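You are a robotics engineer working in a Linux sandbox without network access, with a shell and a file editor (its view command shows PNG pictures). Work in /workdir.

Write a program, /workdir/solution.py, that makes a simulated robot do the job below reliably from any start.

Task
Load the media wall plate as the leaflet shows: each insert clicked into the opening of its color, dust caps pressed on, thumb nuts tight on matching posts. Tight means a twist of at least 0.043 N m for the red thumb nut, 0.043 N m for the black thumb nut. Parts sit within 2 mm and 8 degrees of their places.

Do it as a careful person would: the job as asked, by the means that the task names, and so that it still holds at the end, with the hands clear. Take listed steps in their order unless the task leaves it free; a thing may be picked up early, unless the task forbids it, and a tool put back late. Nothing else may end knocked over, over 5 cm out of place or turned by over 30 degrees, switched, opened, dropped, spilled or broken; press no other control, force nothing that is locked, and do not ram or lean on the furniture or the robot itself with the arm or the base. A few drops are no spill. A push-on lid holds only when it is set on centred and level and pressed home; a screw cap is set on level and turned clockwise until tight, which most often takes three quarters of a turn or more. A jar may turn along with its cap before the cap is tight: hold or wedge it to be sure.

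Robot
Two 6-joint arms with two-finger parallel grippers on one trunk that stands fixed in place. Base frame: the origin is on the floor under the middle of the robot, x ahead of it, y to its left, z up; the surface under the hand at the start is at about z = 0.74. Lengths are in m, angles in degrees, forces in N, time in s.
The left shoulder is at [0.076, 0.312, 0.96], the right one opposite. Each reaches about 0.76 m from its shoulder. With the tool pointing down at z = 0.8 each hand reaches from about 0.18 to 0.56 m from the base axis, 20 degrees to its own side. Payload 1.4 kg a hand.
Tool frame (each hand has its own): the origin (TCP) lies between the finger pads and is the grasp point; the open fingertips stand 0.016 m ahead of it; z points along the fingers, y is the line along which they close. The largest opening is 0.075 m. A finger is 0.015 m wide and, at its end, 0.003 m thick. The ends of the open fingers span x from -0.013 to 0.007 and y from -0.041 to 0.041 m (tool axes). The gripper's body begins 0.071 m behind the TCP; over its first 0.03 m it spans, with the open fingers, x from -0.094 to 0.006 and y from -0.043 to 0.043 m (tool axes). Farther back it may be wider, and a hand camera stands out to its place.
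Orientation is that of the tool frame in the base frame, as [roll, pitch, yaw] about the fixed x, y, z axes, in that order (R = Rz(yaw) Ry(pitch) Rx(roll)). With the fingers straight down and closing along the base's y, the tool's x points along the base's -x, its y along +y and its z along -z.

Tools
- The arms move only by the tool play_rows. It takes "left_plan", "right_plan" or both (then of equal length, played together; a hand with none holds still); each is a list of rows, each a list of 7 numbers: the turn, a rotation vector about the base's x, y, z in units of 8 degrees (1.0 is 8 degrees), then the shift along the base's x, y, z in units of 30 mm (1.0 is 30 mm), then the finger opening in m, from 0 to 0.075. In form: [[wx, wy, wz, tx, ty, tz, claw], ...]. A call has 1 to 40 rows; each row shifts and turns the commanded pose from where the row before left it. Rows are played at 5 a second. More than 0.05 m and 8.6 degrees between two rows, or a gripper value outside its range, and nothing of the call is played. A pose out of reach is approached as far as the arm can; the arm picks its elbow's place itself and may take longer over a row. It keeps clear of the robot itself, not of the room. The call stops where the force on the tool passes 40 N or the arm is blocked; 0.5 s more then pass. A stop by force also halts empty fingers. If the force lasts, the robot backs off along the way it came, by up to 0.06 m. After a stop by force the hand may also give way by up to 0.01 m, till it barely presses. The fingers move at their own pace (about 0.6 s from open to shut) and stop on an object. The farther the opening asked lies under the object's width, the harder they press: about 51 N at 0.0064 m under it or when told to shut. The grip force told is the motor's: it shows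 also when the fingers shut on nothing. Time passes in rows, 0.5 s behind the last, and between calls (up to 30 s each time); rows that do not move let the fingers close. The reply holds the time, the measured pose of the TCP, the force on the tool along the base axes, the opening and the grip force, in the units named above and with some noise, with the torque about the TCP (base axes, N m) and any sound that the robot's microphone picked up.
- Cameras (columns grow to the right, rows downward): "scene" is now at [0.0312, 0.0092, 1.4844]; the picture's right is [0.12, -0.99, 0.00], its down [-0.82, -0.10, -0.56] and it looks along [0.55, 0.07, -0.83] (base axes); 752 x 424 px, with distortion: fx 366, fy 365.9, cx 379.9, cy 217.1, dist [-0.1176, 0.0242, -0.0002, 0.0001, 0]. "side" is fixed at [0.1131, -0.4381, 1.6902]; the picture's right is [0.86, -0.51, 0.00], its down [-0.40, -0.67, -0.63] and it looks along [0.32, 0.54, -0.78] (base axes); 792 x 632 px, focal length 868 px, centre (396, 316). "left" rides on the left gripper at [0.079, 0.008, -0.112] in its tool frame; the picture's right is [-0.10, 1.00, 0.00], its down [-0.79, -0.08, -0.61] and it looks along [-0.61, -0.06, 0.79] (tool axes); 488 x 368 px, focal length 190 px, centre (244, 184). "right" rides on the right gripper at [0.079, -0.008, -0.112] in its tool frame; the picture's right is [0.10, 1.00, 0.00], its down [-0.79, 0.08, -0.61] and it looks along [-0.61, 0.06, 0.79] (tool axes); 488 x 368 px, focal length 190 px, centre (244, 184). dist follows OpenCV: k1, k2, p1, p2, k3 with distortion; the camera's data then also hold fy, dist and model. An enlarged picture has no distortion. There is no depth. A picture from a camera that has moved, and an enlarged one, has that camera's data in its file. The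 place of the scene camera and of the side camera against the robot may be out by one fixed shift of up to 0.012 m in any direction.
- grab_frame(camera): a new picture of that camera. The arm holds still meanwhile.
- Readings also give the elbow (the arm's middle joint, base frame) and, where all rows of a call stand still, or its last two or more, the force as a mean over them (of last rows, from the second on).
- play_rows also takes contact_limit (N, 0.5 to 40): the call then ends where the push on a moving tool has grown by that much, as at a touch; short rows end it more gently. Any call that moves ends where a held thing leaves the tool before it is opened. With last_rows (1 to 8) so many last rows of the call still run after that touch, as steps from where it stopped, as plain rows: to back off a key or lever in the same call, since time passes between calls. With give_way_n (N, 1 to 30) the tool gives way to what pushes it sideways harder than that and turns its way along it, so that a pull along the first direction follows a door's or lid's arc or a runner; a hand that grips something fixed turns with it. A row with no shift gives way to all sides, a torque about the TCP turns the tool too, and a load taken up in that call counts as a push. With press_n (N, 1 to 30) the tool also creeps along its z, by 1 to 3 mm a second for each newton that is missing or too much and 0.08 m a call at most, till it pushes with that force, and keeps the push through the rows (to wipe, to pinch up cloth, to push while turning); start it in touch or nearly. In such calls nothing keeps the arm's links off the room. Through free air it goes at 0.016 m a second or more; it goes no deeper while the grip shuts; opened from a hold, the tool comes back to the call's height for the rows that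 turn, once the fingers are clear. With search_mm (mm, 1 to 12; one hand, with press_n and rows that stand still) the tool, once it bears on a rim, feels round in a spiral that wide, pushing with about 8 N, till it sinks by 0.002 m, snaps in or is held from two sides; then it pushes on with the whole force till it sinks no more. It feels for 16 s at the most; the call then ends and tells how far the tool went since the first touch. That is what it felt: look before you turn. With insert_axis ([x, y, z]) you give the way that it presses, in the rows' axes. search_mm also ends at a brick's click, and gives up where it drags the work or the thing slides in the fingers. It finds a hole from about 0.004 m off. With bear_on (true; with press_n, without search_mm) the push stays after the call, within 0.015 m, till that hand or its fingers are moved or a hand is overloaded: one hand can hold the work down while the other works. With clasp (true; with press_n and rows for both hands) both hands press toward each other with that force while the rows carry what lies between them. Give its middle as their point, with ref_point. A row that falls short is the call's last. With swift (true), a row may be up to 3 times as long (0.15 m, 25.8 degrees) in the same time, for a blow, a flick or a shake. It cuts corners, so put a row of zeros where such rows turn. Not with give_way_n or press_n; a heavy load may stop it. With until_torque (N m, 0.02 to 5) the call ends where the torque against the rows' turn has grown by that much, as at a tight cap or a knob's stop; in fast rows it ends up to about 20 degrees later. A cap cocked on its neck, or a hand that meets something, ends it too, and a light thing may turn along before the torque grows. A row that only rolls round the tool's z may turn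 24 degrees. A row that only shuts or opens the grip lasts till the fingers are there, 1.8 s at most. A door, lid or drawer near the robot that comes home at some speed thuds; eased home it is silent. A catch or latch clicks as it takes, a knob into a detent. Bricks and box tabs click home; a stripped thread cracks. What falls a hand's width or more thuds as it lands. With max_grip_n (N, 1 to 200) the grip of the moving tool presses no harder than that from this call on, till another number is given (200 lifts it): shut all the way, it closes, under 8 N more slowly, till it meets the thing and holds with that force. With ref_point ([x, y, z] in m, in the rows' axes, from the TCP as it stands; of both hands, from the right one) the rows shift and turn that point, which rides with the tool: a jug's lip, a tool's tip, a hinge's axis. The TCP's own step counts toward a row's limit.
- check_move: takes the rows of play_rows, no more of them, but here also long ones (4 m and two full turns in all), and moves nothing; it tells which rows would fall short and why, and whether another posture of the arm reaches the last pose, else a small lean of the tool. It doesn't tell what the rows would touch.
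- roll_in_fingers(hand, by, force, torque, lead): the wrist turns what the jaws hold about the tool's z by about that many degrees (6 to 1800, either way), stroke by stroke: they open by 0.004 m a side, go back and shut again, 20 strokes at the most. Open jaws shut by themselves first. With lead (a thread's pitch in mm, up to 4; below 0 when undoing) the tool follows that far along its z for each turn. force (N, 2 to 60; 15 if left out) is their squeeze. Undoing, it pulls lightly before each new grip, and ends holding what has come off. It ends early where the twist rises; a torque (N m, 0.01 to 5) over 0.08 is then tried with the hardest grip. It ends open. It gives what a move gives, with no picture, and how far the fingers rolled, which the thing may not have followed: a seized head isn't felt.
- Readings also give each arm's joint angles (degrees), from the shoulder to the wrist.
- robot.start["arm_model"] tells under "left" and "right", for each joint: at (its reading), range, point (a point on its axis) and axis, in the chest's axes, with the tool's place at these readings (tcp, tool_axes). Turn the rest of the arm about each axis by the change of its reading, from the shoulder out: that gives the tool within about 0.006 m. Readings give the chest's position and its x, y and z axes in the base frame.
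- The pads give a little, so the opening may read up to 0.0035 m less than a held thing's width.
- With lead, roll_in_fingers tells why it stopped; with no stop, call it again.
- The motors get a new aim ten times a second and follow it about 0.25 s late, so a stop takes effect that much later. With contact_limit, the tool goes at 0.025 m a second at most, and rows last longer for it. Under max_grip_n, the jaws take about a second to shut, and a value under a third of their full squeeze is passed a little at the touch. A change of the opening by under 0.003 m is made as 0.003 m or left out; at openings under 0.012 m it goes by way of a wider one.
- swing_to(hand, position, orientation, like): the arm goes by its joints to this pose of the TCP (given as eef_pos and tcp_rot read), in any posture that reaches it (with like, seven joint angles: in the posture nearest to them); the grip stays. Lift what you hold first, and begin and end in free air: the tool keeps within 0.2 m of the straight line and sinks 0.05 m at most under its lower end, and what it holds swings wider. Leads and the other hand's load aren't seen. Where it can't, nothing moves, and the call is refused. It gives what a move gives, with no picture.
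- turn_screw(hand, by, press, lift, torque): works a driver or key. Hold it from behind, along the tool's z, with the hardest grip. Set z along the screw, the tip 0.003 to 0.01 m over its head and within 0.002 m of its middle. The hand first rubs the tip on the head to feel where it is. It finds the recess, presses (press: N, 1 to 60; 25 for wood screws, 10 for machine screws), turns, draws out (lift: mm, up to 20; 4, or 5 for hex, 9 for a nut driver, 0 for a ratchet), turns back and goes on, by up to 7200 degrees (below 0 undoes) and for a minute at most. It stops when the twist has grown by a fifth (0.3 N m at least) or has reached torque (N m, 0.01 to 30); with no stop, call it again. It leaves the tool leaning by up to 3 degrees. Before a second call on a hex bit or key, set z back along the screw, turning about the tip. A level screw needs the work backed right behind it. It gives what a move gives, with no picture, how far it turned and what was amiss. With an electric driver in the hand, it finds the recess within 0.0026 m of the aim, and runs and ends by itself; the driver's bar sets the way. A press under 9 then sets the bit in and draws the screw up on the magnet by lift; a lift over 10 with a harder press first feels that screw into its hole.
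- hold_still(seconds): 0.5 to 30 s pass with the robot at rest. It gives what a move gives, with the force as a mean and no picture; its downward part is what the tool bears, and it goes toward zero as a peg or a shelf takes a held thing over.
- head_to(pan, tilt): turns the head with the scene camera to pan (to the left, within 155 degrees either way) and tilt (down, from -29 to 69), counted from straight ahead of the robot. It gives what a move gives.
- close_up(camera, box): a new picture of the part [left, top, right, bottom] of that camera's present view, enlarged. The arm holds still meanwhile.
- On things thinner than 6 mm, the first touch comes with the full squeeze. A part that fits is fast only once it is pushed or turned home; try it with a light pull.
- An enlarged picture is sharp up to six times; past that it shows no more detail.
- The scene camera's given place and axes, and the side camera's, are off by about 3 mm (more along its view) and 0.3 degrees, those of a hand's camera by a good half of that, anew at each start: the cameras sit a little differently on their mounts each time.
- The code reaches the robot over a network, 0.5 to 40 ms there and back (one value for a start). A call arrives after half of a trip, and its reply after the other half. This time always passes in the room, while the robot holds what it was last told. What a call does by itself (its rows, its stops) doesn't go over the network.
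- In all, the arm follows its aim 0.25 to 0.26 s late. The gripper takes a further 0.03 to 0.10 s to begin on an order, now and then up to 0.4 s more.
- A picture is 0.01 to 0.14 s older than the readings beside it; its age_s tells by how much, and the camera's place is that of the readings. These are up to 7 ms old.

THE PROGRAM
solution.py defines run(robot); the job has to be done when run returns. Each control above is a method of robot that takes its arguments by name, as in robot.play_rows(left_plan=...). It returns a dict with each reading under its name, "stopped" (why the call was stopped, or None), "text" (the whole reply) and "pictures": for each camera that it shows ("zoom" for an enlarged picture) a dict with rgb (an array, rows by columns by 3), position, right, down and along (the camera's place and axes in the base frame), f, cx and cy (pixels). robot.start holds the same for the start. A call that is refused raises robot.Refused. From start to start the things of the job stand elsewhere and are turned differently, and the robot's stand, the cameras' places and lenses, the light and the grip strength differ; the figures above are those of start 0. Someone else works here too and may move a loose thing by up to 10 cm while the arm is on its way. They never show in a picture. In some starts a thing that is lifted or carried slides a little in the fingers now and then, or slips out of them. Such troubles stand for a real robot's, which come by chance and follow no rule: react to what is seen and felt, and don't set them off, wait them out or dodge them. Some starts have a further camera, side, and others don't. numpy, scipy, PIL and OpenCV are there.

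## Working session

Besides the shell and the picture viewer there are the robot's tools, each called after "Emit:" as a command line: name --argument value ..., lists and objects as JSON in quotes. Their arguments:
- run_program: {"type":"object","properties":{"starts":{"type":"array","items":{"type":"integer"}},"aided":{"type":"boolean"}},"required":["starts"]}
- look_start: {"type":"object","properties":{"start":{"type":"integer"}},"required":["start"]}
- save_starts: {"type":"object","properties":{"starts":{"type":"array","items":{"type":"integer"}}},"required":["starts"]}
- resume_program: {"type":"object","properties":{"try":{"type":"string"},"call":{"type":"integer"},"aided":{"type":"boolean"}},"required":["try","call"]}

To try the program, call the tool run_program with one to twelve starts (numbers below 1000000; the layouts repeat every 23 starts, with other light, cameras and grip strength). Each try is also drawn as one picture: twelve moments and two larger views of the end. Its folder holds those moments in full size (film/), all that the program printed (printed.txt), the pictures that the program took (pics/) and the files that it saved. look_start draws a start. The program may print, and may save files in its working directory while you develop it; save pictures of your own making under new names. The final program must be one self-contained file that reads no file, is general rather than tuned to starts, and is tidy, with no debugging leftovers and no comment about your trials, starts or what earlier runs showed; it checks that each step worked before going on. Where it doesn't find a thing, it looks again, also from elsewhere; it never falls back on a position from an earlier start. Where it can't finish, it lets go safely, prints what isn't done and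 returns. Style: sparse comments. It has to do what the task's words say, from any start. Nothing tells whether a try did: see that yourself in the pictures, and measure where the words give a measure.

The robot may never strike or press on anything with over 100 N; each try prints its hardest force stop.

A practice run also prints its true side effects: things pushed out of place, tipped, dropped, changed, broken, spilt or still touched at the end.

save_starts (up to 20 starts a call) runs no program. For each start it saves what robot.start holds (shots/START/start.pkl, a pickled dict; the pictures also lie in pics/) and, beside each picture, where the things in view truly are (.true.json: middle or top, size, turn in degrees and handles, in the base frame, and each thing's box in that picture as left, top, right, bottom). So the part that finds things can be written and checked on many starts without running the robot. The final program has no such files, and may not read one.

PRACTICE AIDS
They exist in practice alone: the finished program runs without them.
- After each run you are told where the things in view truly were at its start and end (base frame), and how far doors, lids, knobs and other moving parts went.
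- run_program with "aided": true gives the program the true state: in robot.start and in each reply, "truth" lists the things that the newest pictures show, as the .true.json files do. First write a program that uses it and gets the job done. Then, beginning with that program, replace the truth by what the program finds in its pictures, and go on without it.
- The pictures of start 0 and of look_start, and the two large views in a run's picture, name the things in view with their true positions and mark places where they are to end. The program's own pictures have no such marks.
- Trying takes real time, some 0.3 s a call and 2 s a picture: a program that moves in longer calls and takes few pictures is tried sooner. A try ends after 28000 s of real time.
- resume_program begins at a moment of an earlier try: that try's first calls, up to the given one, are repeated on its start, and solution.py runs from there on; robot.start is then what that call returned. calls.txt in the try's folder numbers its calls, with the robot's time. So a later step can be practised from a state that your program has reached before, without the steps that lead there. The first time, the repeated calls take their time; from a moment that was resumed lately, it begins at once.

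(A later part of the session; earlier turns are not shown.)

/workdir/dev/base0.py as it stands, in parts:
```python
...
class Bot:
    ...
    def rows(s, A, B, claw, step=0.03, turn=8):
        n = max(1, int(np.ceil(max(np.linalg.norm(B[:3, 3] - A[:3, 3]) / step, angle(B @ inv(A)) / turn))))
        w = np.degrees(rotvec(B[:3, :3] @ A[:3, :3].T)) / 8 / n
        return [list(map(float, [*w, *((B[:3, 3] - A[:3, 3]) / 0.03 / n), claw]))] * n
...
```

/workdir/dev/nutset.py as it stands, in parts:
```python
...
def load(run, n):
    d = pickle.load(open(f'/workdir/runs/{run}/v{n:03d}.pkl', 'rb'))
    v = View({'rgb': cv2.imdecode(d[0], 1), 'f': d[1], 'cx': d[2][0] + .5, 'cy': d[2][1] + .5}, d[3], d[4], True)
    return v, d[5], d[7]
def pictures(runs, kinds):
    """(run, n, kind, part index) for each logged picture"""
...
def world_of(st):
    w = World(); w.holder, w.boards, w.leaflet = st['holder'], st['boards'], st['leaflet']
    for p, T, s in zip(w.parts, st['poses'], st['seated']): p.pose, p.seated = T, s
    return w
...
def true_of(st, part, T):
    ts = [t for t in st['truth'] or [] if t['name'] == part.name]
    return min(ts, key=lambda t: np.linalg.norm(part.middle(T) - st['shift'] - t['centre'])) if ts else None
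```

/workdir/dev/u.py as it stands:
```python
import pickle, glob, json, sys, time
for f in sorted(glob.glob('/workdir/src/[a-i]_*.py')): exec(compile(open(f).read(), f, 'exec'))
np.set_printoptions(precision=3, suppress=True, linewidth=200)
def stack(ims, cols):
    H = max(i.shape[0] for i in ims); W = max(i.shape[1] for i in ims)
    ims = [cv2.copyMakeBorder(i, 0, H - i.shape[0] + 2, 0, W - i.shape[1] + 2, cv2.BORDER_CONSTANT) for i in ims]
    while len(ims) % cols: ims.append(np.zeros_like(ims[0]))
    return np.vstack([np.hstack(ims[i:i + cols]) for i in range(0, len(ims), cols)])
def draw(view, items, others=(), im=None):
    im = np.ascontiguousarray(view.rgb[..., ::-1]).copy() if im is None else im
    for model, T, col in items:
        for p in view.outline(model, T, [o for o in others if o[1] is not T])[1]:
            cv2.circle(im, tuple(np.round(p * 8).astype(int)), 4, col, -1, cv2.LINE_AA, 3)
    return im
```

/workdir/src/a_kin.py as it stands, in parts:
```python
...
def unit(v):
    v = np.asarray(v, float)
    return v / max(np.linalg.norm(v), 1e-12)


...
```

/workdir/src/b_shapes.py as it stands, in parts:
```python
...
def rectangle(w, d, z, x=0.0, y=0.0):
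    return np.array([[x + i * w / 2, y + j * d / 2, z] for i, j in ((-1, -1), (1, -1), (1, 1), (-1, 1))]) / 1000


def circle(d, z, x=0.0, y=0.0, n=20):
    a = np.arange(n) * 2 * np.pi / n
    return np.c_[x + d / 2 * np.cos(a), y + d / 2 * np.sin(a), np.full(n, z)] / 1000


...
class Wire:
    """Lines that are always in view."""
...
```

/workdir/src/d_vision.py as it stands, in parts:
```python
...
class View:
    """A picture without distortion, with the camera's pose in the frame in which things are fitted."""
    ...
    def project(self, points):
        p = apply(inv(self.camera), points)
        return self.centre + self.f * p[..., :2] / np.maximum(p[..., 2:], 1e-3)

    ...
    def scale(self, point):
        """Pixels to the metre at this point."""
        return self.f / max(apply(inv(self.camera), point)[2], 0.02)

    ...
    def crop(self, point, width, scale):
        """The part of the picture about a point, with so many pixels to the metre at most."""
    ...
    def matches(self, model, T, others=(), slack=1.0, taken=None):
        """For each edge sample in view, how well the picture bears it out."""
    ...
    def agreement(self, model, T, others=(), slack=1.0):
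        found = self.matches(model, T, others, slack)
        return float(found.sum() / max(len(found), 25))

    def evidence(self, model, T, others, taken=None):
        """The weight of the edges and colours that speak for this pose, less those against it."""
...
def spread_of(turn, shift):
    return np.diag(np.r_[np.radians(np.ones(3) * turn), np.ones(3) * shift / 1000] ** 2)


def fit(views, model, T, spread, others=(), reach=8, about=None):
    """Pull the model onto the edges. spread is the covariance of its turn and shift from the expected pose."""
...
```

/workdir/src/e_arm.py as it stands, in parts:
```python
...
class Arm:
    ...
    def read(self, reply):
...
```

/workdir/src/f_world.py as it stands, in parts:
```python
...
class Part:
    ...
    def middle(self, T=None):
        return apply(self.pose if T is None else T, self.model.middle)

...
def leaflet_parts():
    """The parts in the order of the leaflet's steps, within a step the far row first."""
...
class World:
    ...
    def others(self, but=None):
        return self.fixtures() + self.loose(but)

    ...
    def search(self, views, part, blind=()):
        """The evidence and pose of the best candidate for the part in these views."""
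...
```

View /tmp/m.png

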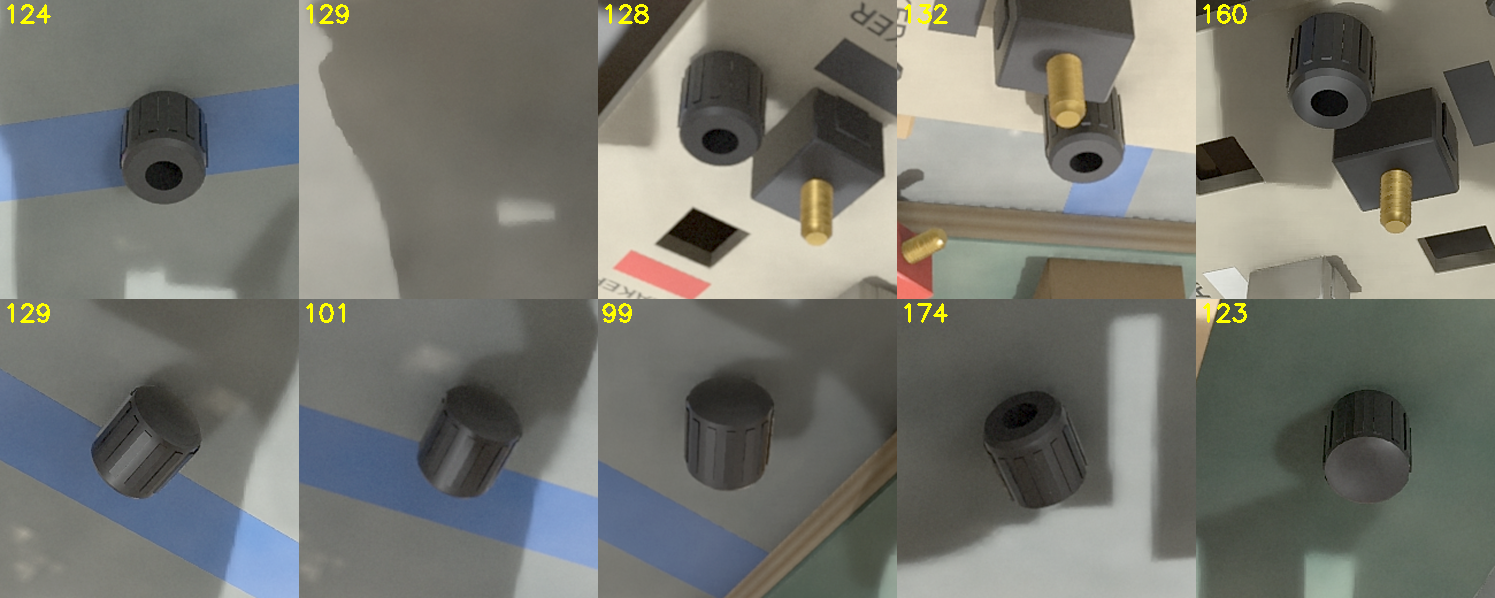

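```bash
cd /workdir && cat > dev/t_mouth.py <<'EOF'
exec(open('/workdir/dev/nutset.py').read())
P = leaflet_parts(); which = sys.argv[1]; rows = []
def load2(run, n):
    d = pickle.load(open(f'/workdir/runs/{run}/v{n:03d}.pkl', 'rb'))
    return View({'rgb': cv2.imdecode(d[0], 1), 'f': d[1], 'cx': d[2][0] + .5, 'cy': d[2][1] + .5}, d[3], d[4], True), d[5]
for run, n, kind, i in itertools.chain(pictures('022', ('inspect',)), pictures('019', ('inspect',))):
    if (i >= 8) != (which == 'nut') or i < 6: continue
    v, Ts = load2(run, n); part = P[i]
    if not Ts: continue
    T = Ts[0]; facing = -T[:3, 2] @ unit(v.eye - part.middle(T))
    if facing < 0: T, facing = T @ part.flip, -facing
    if facing < 0.3: continue
    ring = circle(6.7, 0) if part.is_nut else rectangle(14.2, 19.2, 0)
    mouth = Wire([np.vstack([ring, ring[:1]])], 2 if part.is_nut else 10)
    H = fit([v], mouth, T, spread_of(0.5, 0.7), (), 6)
    a = v.agreement(mouth, H)
    k = v.scale(T[:3, 3]) / 4500
    rows.append((a, facing, run, n, cv2.resize(cv2.getRectSubPix((255 * (v.rgb[..., ::-1] / 255) ** .7).astype(np.uint8), (int(140 * k), int(140 * k)), tuple(map(float, v.project(part.middle(T))))), (96, 96), interpolation=cv2.INTER_AREA)))
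rows.sort(key=lambda r: r[0]); rows = rows[::int(np.ceil(len(rows) / 120))]
for r in rows: cv2.putText(r[4], '%.2f f%.1f' % r[:2], (1, 10), 0, .38, (0, 255, 255), 1)
cv2.imwrite('/tmp/m.png', stack([r[4] for r in rows], 15)); print(len(rows))
EOF
OMP_NUM_THREADS=1 python3 dev/t_mouth.py nut
```

```text
88
```

View /tmp/m.png

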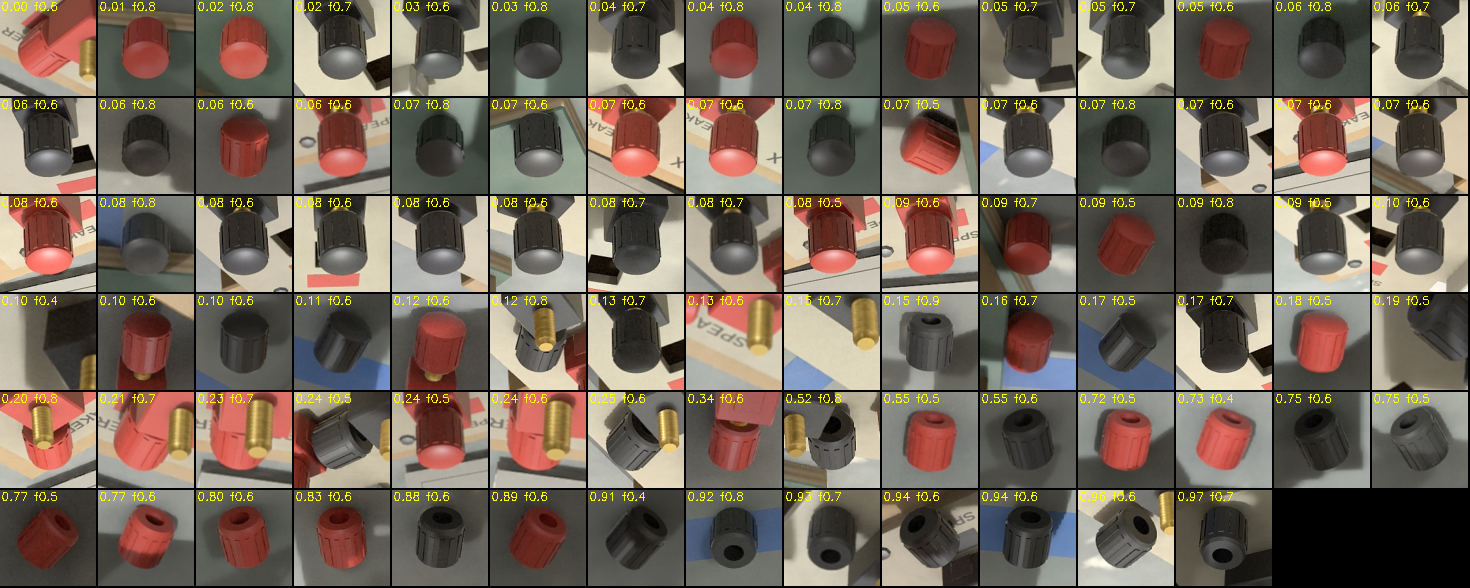

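```bash
cd /workdir && OMP_NUM_THREADS=1 python3 dev/t_mouth.py cap
```

```text
64
```

View /tmp/m.png

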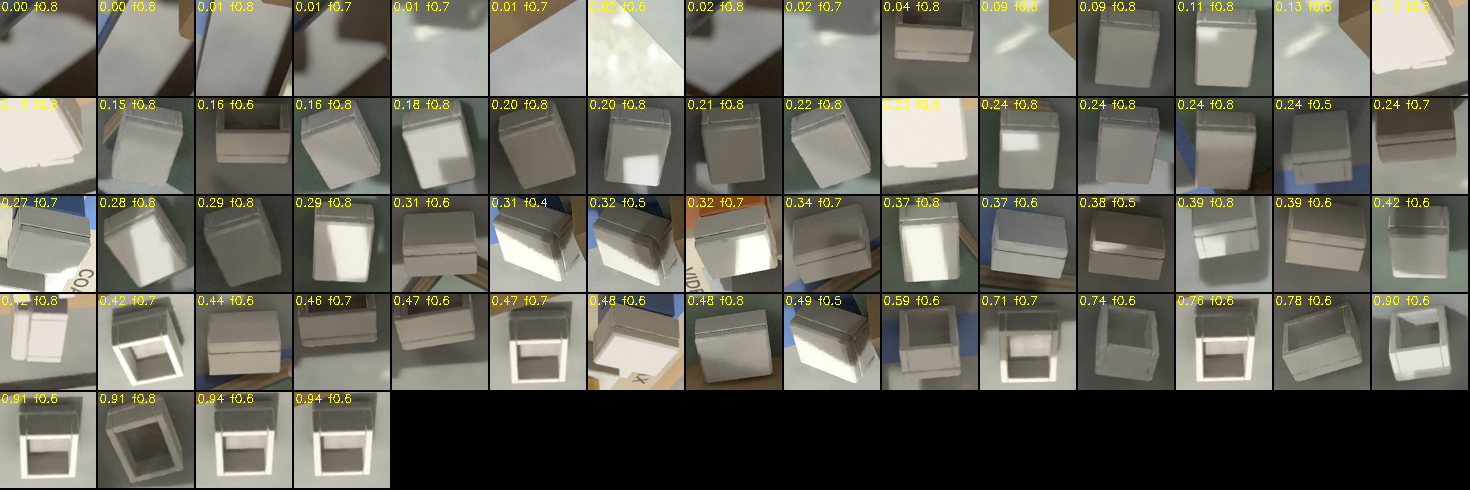

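```bash
cd /workdir && cat > dev/t_accept.py <<'EOF'
exec(open('/workdir/dev/nutset.py').read())
P = leaflet_parts(); res = {}
for pat in sys.argv[1:]:
  for run, n, kind, i in pictures(pat, ('inspect',)):
    d = pickle.load(open(f'/workdir/runs/{run}/v{n:03d}.pkl', 'rb')); part = P[i]
    if not d[5]: continue
    v = View({'rgb': cv2.imdecode(d[0], 1), 'f': d[1], 'cx': d[2][0] + .5, 'cy': d[2][1] + .5}, d[3], d[4], True); T = d[5][0]
    if len(d) > 7:
        w = world_of(d[7]); others = w.others(w.parts[i]); t = true_of(d[7], part, T)
        ok = t is not None and np.linalg.norm(part.middle(T) - d[7]['shift'] - t['centre']) < .005
    else:
        m = re.search(r'#%d   inspect .*' % n, open(f'/workdir/runs/{run}/out.txt').read()).group(0); others = []
        e = re.search(r'err \[(.*?)\]', m); ok = bool(e) and np.linalg.norm(np.array(e.group(1).split(), float)) < 5
    f = v.crop(part.middle(T), .11, 4500)
    m = f.matches(part.model, T, others, 1.3); ev = f.evidence(part.model, T, others)
    res.setdefault((part.name[-9:], ok), []).append((m.sum() / max(len(m), 25), ev, (m - .25).sum()))
for k in sorted(res):
    r = sorted(res[k], reverse=not k[1]); print(k, len(r), 'median %.2f/%d' % tuple(np.median(r, 0)[:2]), ' '.join('%.2f/%d' % x[:2] for x in r[:9]))
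EOF
OMP_NUM_THREADS=1 python3 dev/t_accept.py 022 & OMP_NUM_THREADS=1 python3 dev/t_accept.py 019 > /tmp/b.txt; wait; cat /tmp/b.txt
```

```text
('aker post', np.True_) 31 median 0.62/145 0.53/89 0.54/119 0.56/180 0.56/115 0.56/138 0.56/188 0.57/156 0.57/165 0.57/188
('data jack', np.True_) 13 median 0.70/150 0.66/120 0.67/147 0.67/135 0.68/152 0.69/140 0.69/140 0.70/156 0.70/164 0.71/157
('dust cap', np.True_) 14 median 0.63/146 0.50/130 0.52/147 0.53/146 0.57/145 0.58/122 0.62/143 0.63/180 0.64/153 0.64/133
('thumb nut', np.False_) 9 median 0.41/7 0.66/90 0.64/75 0.53/65 0.47/7 0.41/62 0.10/-12 0.00/0 0.00/0 0.00/0
('thumb nut', np.True_) 64 median 0.64/84 0.45/69 0.51/77 0.52/65 0.53/87 0.54/70 0.55/94 0.56/93 0.56/63 0.57/98
('x coupler', np.False_) 9 median 0.25/22 0.64/209 0.63/174 0.26/23 0.26/33 0.25/17 0.22/22 0.21/18 0.19/4 0.07/-71
('x coupler', np.True_) 36 median 0.61/143 0.53/84 0.53/166 0.55/128 0.55/134 0.56/131 0.56/85 0.56/119 0.56/120 0.57/98
('aker post', np.False_) 2 median 0.57/158 0.58/146 0.55/169
('aker post', np.True_) 46 median 0.59/161 0.36/73 0.46/101 0.47/81 0.47/162 0.52/100 0.52/98 0.52/95 0.52/115 0.53/120
('data jack', np.True_) 17 median 0.65/143 0.58/122 0.58/111 0.58/153 0.60/133 0.61/131 0.61/131 0.64/146 0.65/139 0.65/143
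('dust cap', np.False_) 25 median 0.25/55 0.52/123 0.46/108 0.35/95 0.35/65 0.34/67 0.32/81 0.31/76 0.30/70 0.30/71
('dust cap', np.True_) 28 median 0.52/116 0.04/-23 0.34/67 0.37/102 0.40/63 0.41/85 0.43/85 0.43/115 0.44/103 0.45/131
('o coupler', np.False_) 1 median 0.54/150 0.54/150
('o coupler', np.True_) 7 median 0.56/140 0.51/105 0.52/144 0.56/144 0.56/115 0.60/154 0.60/125 0.67/140
('thumb nut', np.False_) 22 median 0.32/31 0.62/108 0.60/79 0.59/82 0.59/99 0.46/55 0.42/49 0.42/51 0.40/37 0.38/19
('thumb nut', np.True_) 86 median 0.58/78 0.09/-59 0.22/16 0.26/-9 0.26/4 0.39/36 0.39/33 0.41/29 0.41/42 0.42/33
('x coupler', np.False_) 1 median 0.57/154 0.57/154
('x coupler', np.True_) 17 median 0.55/137 0.13/-82 0.42/71 0.43/78 0.44/75 0.44/78 0.46/82 0.50/90 0.51/123 0.55/171
```

```bash
cd /workdir && wc -l src/*.py dev/dbg.py && cat mk.sh
```

```text
   112 src/a_kin.py
   175 src/b_shapes.py
    99 src/c_things.py
   299 src/d_vision.py
   203 src/e_arm.py
   257 src/f_world.py
   162 src/g_plan.py
   528 src/h_job.py
    61 dev/dbg.py
  1896 total
#!/bin/bash
# ./mk.sh final | ./mk.sh [python lines to append]
cd /workdir
if [ "$1" = final ]; then cat src/[a-i]_*.py | grep -v '#dbg' > solution.py; else cat src/[a-i]_*.py dev/dbg.py > solution.py; echo "$@" >> solution.py; fi
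python3 -m py_compile solution.py && echo built
```

```bash
cd /workdir && cat src/a_kin.py src/b_shapes.py src/c_things.py
```

```text
import collections
import contextlib
import functools
import itertools

import cv2
import numpy as np
from scipy.optimize import least_squares
from scipy.spatial.transform import Rotation

HANDS = ('left', 'right')
X, Y, Z = np.eye(3)


def unit(v):
    v = np.asarray(v, float)
    return v / max(np.linalg.norm(v), 1e-12)


def rot(axis, degrees):
    return cv2.Rodrigues(unit(axis) * np.radians(degrees))[0]


def rotvec(R):
    return Rotation.from_matrix(R).as_rotvec()


def angle(R):
    return np.degrees(np.arccos(np.clip((np.trace(R[:3, :3]) - 1) / 2, -1, 1)))


def between(a, b):
    return np.degrees(np.arccos(np.clip(unit(a) @ unit(b), -1, 1)))


def pose(R=None, p=(0, 0, 0)):
    T = np.eye(4)
    if R is not None:
        T[:3, :3] = R
    T[:3, 3] = p
    return T


def inv(T):
    return pose(T[:3, :3].T, -T[:3, :3].T @ T[:3, 3])


def apply(T, points):
    return np.asarray(points, float) @ T[:3, :3].T + T[:3, 3]


def shifted(T, d):
    return pose(T[:3, :3], T[:3, 3] + d)


def raised(T, height):
    return T + (pose(None, height * Z) - np.eye(4))


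def twist(v):
    return pose(cv2.Rodrigues(np.array(v[:3], float))[0], v[3:6])


def blend(A, B, s):
    turn = cv2.Rodrigues(s * rotvec(B[:3, :3] @ A[:3, :3].T))[0]
    return pose(turn @ A[:3, :3], (1 - s) * A[:3, 3] + s * B[:3, 3])


DOWN = np.diag([-1.0, 1.0, -1.0])
UPPER, FORE, FORE_BEND = 0.264, np.hypot(0.245, 0.06), np.arctan2(0.06, 0.245)
WRIST, HAND, HAND_OFF = 0.074, 0.1663, 0.044
LOW = np.array([-148, -88, 2, -88, 2, -118.0])
HIGH = np.array([173, 118, 175, 88, 178, 118.0])


def side_of(hand):
    return 1.0 if hand == 'left' else -1.0


def solve_arm(hand, T):
    """Joint angles for a stack of tool poses, and the room left in reach (m) and joint range (degrees)."""
    T = np.asarray(T, float)
    s = side_of(hand)
    R = T[..., :3, :3]
    w = T[..., :3, 3] - R @ np.array([HAND_OFF, 0, HAND]) - np.array([0.06, 0.3 * s, 0.96])
    az = np.arctan2(w[..., 1], w[..., 0])
    c, n = np.cos(az)[..., None], np.sin(az)[..., None]
    M = np.stack([c * R[..., 0, :] + n * R[..., 1, :], c * R[..., 1, :] - n * R[..., 0, :], R[..., 2, :]], -2) @ DOWN
    pitch = np.arctan2(M[..., 0, 2], M[..., 2, 2])
    sway = -np.arcsin(np.clip(M[..., 1, 2], -1, 1))
    roll = np.arctan2(M[..., 1, 0], M[..., 1, 1])
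    r = np.hypot(w[..., 0], w[..., 1]) - 0.02 + WRIST * np.sin(pitch)
    h = w[..., 2] + WRIST * np.cos(pitch)
    d = np.maximum(np.hypot(r, h), 1e-6)
    bend = np.arccos(np.clip((d * d - UPPER ** 2 - FORE ** 2) / (2 * UPPER * FORE), -1, 1))
    q1 = np.arctan2(r, h) - np.arctan2(FORE * np.sin(bend), UPPER + FORE * np.cos(bend))
    q2 = bend + FORE_BEND
    q = np.degrees(np.stack([-s * az, q1, q2, pitch + np.pi - q1 - q2, np.pi / 2 + s * sway, s * roll], -1))
    return q, UPPER + FORE - d, np.minimum(q - LOW, HIGH - q).min(-1)


def arm_frames(hand, q):
    """Shoulder, elbow, wrist and hand-root points and the tool pose for six joint angles."""
    s = side_of(hand)
    A = rot(Z, -s * q[0])
    shoulder = np.array([0.06, 0.3 * s, 0.96]) + A @ [0.02, 0, 0]
    elbow = shoulder + A @ rot(Y, q[1]) @ [0, 0, UPPER]
    wrist = elbow + A @ rot(Y, q[1] + q[2] - 90) @ [0.245, 0, 0.06]
    B = A @ rot(Y, q[1] + q[2] + q[3] - 180)
    root = wrist - B @ [0, 0, WRIST]
    R = B @ rot(X, s * (q[4] - 90)) @ rot(Z, s * q[5]) @ DOWN
    return np.array([shoulder, elbow, wrist, root]), pose(R, root + R @ [HAND_OFF, 0, HAND])


# ---------------------------------------------------------------- shapes


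class Solid:
    """A convex body between two matching outlines."""

    def __init__(self, low, high, paint=None, round_=False, edges=True):
        low, high = np.asarray(low, float), np.asarray(high, float)
        n = len(low)
        self.points, self.paint = np.vstack([low, high]), paint
        self.middle = self.points.mean(0)
        self.radius = np.linalg.norm(self.points - self.middle, axis=1).max()
        self.faces = [[i, (i + 1) % n, n + (i + 1) % n, n + i] for i in range(n)] + [list(range(n)), list(range(n, 2 * n))]
        normals = []
        for face in self.faces:
            p = self.points[face]
            normal = unit(np.cross(p - p.mean(0), np.roll(p, -1, 0) - p.mean(0)).sum(0))
            normals.append(normal if normal @ (p.mean(0) - self.middle) > 0 else -normal)
        self.normals = np.array(normals)
        self.levels = (self.points @ self.normals.T).max(0)
        self.edges = []
        for i in range(n if edges else 0):
            j = (i + 1) % n
            self.edges += [(low[i], high[i], normals[(i - 1) % n], normals[i], round_),
                           (low[i], low[j], normals[i], normals[n], edges == 'outline'),
                           (high[i], high[j], normals[i], normals[n + 1], edges == 'outline')]

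    def pierced(self, points, ways, first, last):
        """Where lines through the points enter and leave the body, within these bounds."""
        rate = ways @ self.normals.T
        t = (self.levels - points @ self.normals.T) / np.where(np.abs(rate) < 1e-12, 1e-12, rate)
        return np.where(rate < 0, t, first).max(-1), np.where(rate >= 0, t, last).min(-1)

    def hides(self, points, eye):
        enter, leave = self.pierced(points, eye - points, 0, 1)
        return (leave - enter) * np.linalg.norm(eye - points, axis=1) > 3e-4

    def distance(self, points):
        return (points @ self.normals.T - self.levels).max(-1)


def rectangle(w, d, z, x=0.0, y=0.0):
    return np.array([[x + i * w / 2, y + j * d / 2, z] for i, j in ((-1, -1), (1, -1), (1, 1), (-1, 1))]) / 1000


def circle(d, z, x=0.0, y=0.0, n=20):
    a = np.arange(n) * 2 * np.pi / n
    return np.c_[x + d / 2 * np.cos(a), y + d / 2 * np.sin(a), np.full(n, z)] / 1000


def box(w, d, z0, z1, paint=None, x=0.0, y=0.0, **k):
    return Solid(rectangle(w, d, z0, x, y), rectangle(w, d, z1, x, y), paint, **k)


def rod(d, z0, z1, paint=None, top=None, **k):
    return Solid(circle(d, z0), circle(top or d, z1), paint, round_=True, **k)


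class Model:
    """Solids and drawn outlines, sampled along their edges and over their faces."""

    def __init__(self, solids, outlines=(), step=0.001, spots=None):
        self.solids, self.outlines, self.step = solids, [outline for outline, _ in outlines], step
        self.points = np.vstack([s.points for s in solids])
        self.low, self.high = self.points.min(0), self.points.max(0)
        self.middle = (self.low + self.high) / 2
        self.radius = np.linalg.norm(self.points - self.middle, axis=1).max()
        edges = [e for s in solids for e in s.edges]
        for outline, normal in outlines:
            edges += [(a, b, normal, normal, False) for a, b in zip(outline, np.roll(outline, -1, 0))]
        rows = []
        for a, b, na, nb, smooth in edges:
            n = max(1, int(np.linalg.norm(b - a) / step))
            rows += [[*(a + (b - a) * (i + 0.5) / n), *unit(b - a), *na, *nb, smooth] for i in range(n)]
        rows = np.array(rows).reshape(-1, 13)
        rows = rows[np.sort(np.unique(np.round(rows[:, :3], 5), axis=0, return_index=True)[1])]
        rows = rows[self.distance(rows[:, :3]) > -5e-5]
        self.at, self.way, self.na, self.nb = (rows[:, i:i + 3] for i in (0, 3, 6, 9))
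        self.smooth = rows[:, 12] > 0
        self.spacing = spots or 2 * step
        self.spot, self.spot_normal, self.spot_paint = self.cover(self.spacing)

    def cover(self, step):
        rng, points, normals, paints = np.random.default_rng(0), [], [], []
        for s in self.solids:
            for face, normal in zip(s.faces, s.normals):
                p = s.points[face]
                area = np.linalg.norm(np.cross(p - p[0], np.roll(p, -1, 0) - p[0]).sum(0)) / 2
                for _ in range(int(area / step ** 2 + rng.random())):
                    i, u, v = rng.integers(len(p)), rng.random(), np.sqrt(rng.random())
                    q = p.mean(0) + 0.9 * v * (u * p[i] + (1 - u) * p[i - 1] - p.mean(0))
                    points.append(q), normals.append(normal), paints.append(s.paint or '')
        points, normals = np.array(points).reshape(-1, 3), np.array(normals).reshape(-1, 3)
        free = self.distance(points + 2e-4 * normals) > 0
        return points[free], normals[free], np.array(paints)[free]

    def distance(self, points):
        return np.min([s.distance(points) for s in self.solids], axis=0)

    def hides(self, points, eye):
        hidden = np.zeros(len(points), bool)
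        for s in self.solids:
            hidden |= s.hides(points, eye)
        return hidden

    def edges_seen(self, eye):
        ray = eye - self.at
        ray /= np.linalg.norm(ray, axis=1)[:, None]
        a, b = (self.na * ray).sum(1), (self.nb * ray).sum(1)
        outline = (a > 0) != (b > 0)
        i = np.flatnonzero(outline | (~self.smooth & (np.minimum(a, b) > 0.12)))
        return i[~self.hides(self.at[i] + 5e-5 * (self.na[i] + self.nb[i]), eye)]

    def spots_seen(self, eye):
        ray = eye - self.spot
        facing = (self.spot_normal * ray).sum(1) / np.linalg.norm(ray, axis=1)
        i = np.flatnonzero(facing > 0.15)
        i = i[~self.hides(self.spot[i] + 1e-4 * self.spot_normal[i], eye)]
        return i, facing[i]


class Group:
    """Several placed models, fitted as one."""

    def __init__(self, members, origin):
        self.members = [(model, inv(origin) @ T) for model, T in members]
        self.at = np.vstack([apply(T, model.at) for model, T in self.members])
        self.way = np.vstack([model.way @ T[:3, :3].T for model, T in self.members])

    def edges_seen(self, eye):
        seen, first = [], 0
        for model, T in self.members:
            i = first + model.edges_seen(apply(inv(T), eye))
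            seen.append(i[in_sight(self.at[i], eye, [m for m in self.members if m[1] is not T])])
            first += len(model.at)
        return np.concatenate(seen)


def in_sight(points, eye, others):
    free = np.ones(len(points), bool)
    if len(points):
        middle = points.mean(0)
        reach, line = np.linalg.norm(points - middle, axis=1).max(), unit(eye - middle)
        for model, T in others:
            d = apply(T, model.middle) - middle
            if np.linalg.norm(d - max(d @ line, 0) * line) < reach + model.radius:
                free &= ~model.hides(apply(inv(T), points + 4e-4 * line), apply(inv(T), eye))
    return free


def clearance(points, others, most=0.03):
    """Distance of each point from the nearest of the placed models."""
    flat = points.reshape(-1, 3)
    gap = np.full(len(flat), most)
    for model, T in others:
        local = apply(inv(T), flat)
        near = ((local > model.low - most) & (local < model.high + most)).all(1)
        if near.any():
            gap[near] = np.minimum(gap[near], model.distance(local[near]))
    return gap.reshape(points.shape[:-1])


class Wire:
    """Lines that are always in view."""

    def __init__(self, lines, samples=14):
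        steps = (np.arange(samples)[:, None] + 0.5) / samples
        pairs = [(a, b) for line in lines for a, b in zip(line, line[1:])]
        self.at = np.vstack([a + (b - a) * (0.15 + 0.7 * steps) for a, b in pairs])
        self.way = np.repeat([unit(b - a) for a, b in pairs], samples, axis=0)

    def edges_seen(self, eye):
        return np.arange(len(self.at))


# ---------------------------------------------------------------- the things of the job

TABLE, BOARD_TOP, RACK_TOP, PLATE_TOP = 0.74, 0.752, 0.776, 0.78
OPENINGS = {'blue': (-46, 21), 'white': (0, 21), 'red': (46, 21), 'orange': (-46, -21), 'grey': (0, -21), 'black': (46, -21)}


def holder_model():
    holes = [(rectangle(15.1, 16.7, 0, x, y), Z) for x, y in OPENINGS.values()]
    labels = [(rectangle(22.1, 9.1, 0, x, np.sign(y) * 38.6), Z) for x, y in OPENINGS.values()]
    rails = [box(189.4, 28.6, -30.7, -5, y=y) for y in (-54.9, 54.9)]
    return Model([box(161.8, 114.2, -5, 0), *rails, box(210, 159, -37.5, -30.7)], holes + labels, 0.003, 0.01)


def board_model():
    pockets = [(rectangle(15.9, 17.5, 24, x, 33), Z) for x in (-50, 0, 50)]
    return Model([box(160, 120, -12, 0), box(150, 40, 0, 24, y=33)], pockets, 0.003, 0.01)


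def leaflet_model():
    lean = rot(X, 59)
    card = Solid(rectangle(420, 300, -3, y=150) @ lean.T, rectangle(420, 300, 0, y=150) @ lean.T)
    frames = [rectangle(400, 132, 0, 0, 207), rectangle(90, 68, 0, 150, 65)]
    return Model([card], [(frame @ lean.T, lean[:, 2]) for frame in frames], 0.006, 0.05)


def insert_model(paint, height, extras=(), outlines=(), width=16.6):
    nose = [box(14.5, 16.4, -7.5, 0, paint), Solid(rectangle(11.8, 13.4, -9), rectangle(14.5, 16.4, -7.5), paint)]
    return Model([box(width, 20.6, 0, height, paint), box(7.9, 21.5, 0.3, 9.2, paint), *nose, *extras], outlines)


def jack_model(paint):
    return insert_model(paint, 14, [box(3.5, 18, 14, 22, 'white', x=x) for x in (-5, 5)])


def coupler_model():
    return insert_model('grey', 24, [box(5.4, 14.8, 24, 24.3, 'hole', edges=False)], [(rectangle(5.4, 14.8, 24.3), Z)])


def post_model(paint):
    return insert_model(paint, 14, [rod(10.2, -20, -9, 'brass'), rod(8.5, -21, -20, 'brass', 10.2),
                                    rod(5.8, 14, 24.7, 'brass'), rod(5.8, 24.7, 25.9, 'brass', 4.2)], width=16.8)


def coax_model():
    return insert_model('white', 13.1, [rod(9.2, -18.2, -9, 'brass'), rod(7.7, -19.2, -18.2, 'brass', 9.2),
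                                        rod(9.2, 13.1, 24, 'brass'), rod(9.2, 24, 25, 'brass', 7.7)])


def cap_model():
    walls = [box(2.1, 23.2, 0, 8, 'white', x=x) for x in (-8.15, 8.15)] + [box(14.2, 2.1, 0, 8, 'white', y=y) for y in (-10.55, 10.55)]
    return Model([box(18.4, 23.2, 8, 10.9, 'white'), Solid(rectangle(18.4, 23.2, 10.9), rectangle(17.2, 22, 11.5), 'white'), *walls])


def nut_model(paint):
    body = [rod(13.7, 0, 0.8, paint, 14.9), rod(14.9, 0.8, 14.9, paint, edges='outline'), rod(16.1, 2.9, 14, paint, edges='outline')]
    ends = [rod(14.9, 14.9, 16, paint, 11.6, edges='outline'), rod(6.7, -0.3, 0, 'hole', edges=False)]
    return Model(body + ends, [(circle(6.7, -0.3), -Z)], 0.0007, 0.0013)


def finger_outline(gap):
    tips = [[(4.5, s * (gap / 2 + t), 16.6) for t in (0.6, 2)] for s in (-1, 1)]
    backs = [[(7.6, s * (gap / 2 + t), z) for t, z in ((1.45, 12.6), (6.4, -15.3), (13.95, -33.4))] for s in (-1, 1)]
    return Wire([np.array(line) / 1000 for line in tips + backs])


# Sections of a finger: z, least x, most x and thickness in the tool frame (mm).
FINGER = np.array([(16.5, 1, 5.5, 2), (9, -8, 7, 3), (-15, -28, 7, 6.4), (-42, -58, 7, 17), (-52, -93, 7, 21), (-62, -94, 7, 25)])
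HOUSING = [box(101, 88, -88, -62, x=-43.5, edges=False), box(60, 60, -200, -88, x=-44, edges=False),
           box(90, 24, -128, -108, x=30, edges=False), box(26, 40, -134, -106, x=86, edges=False)]
EYE, PAD = np.array([0.079, 0, -0.112]), np.array([0.002, 0, 0.012])
TRUNK = Model([box(360, 940, 740, 860, edges=False), box(260, 400, 860, 1500, edges=False)], spots=1)


@functools.lru_cache(None)
def hand_model(gap):
    """The gripper without its camera, for an opening in whole millimetres."""
    solids = []
    for s in (-1, 1):
        rings = [np.array([[a, gap / 2, z], [b, gap / 2, z], [b, gap / 2 + t, z], [a, gap / 2 + t, z]]) * [1e-3, s * 1e-3, 1e-3]
                 for z, a, b, t in FINGER]
        solids += [Solid(u, v, edges=False) for u, v in zip(rings, rings[1:])]
    return Model(solids + HOUSING[:2], spots=1)


@functools.lru_cache(None)
def hand_points(shut, wide, fine=True):
    """Points over the room that the gripper takes between two openings (mm), and the margin that each needs."""
    points = []
    for z in (16.5, 13, 9, 4, -2, -8, -15, -24, -33, -42, -52, -62) if fine else FINGER[:, 0]:
        a, b, t = (np.interp(-z, -FINGER[:, 0], FINGER[:, i]) for i in (1, 2, 3))
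        xs = np.linspace(a, b, 2 + fine * int((b - a) / (7 - 0.12 * z)))
        ys = np.linspace(wide / 2 + t, shut / 2, 3 if fine else 1)
        points += [(x / 1000, s * y / 1000, z / 1000) for x in xs for y in ys for s in (-1, 1)]
    for solid in HOUSING:
        points += itertools.product(*np.linspace(solid.points.min(0), solid.points.max(0), 3 if fine else 2).T)
    points = np.array(points)
    return points, 0.0005 + 0.032 * np.linalg.norm((points - [0.003, 0, 0.016]) * [1, 0, 1], axis=1)
```

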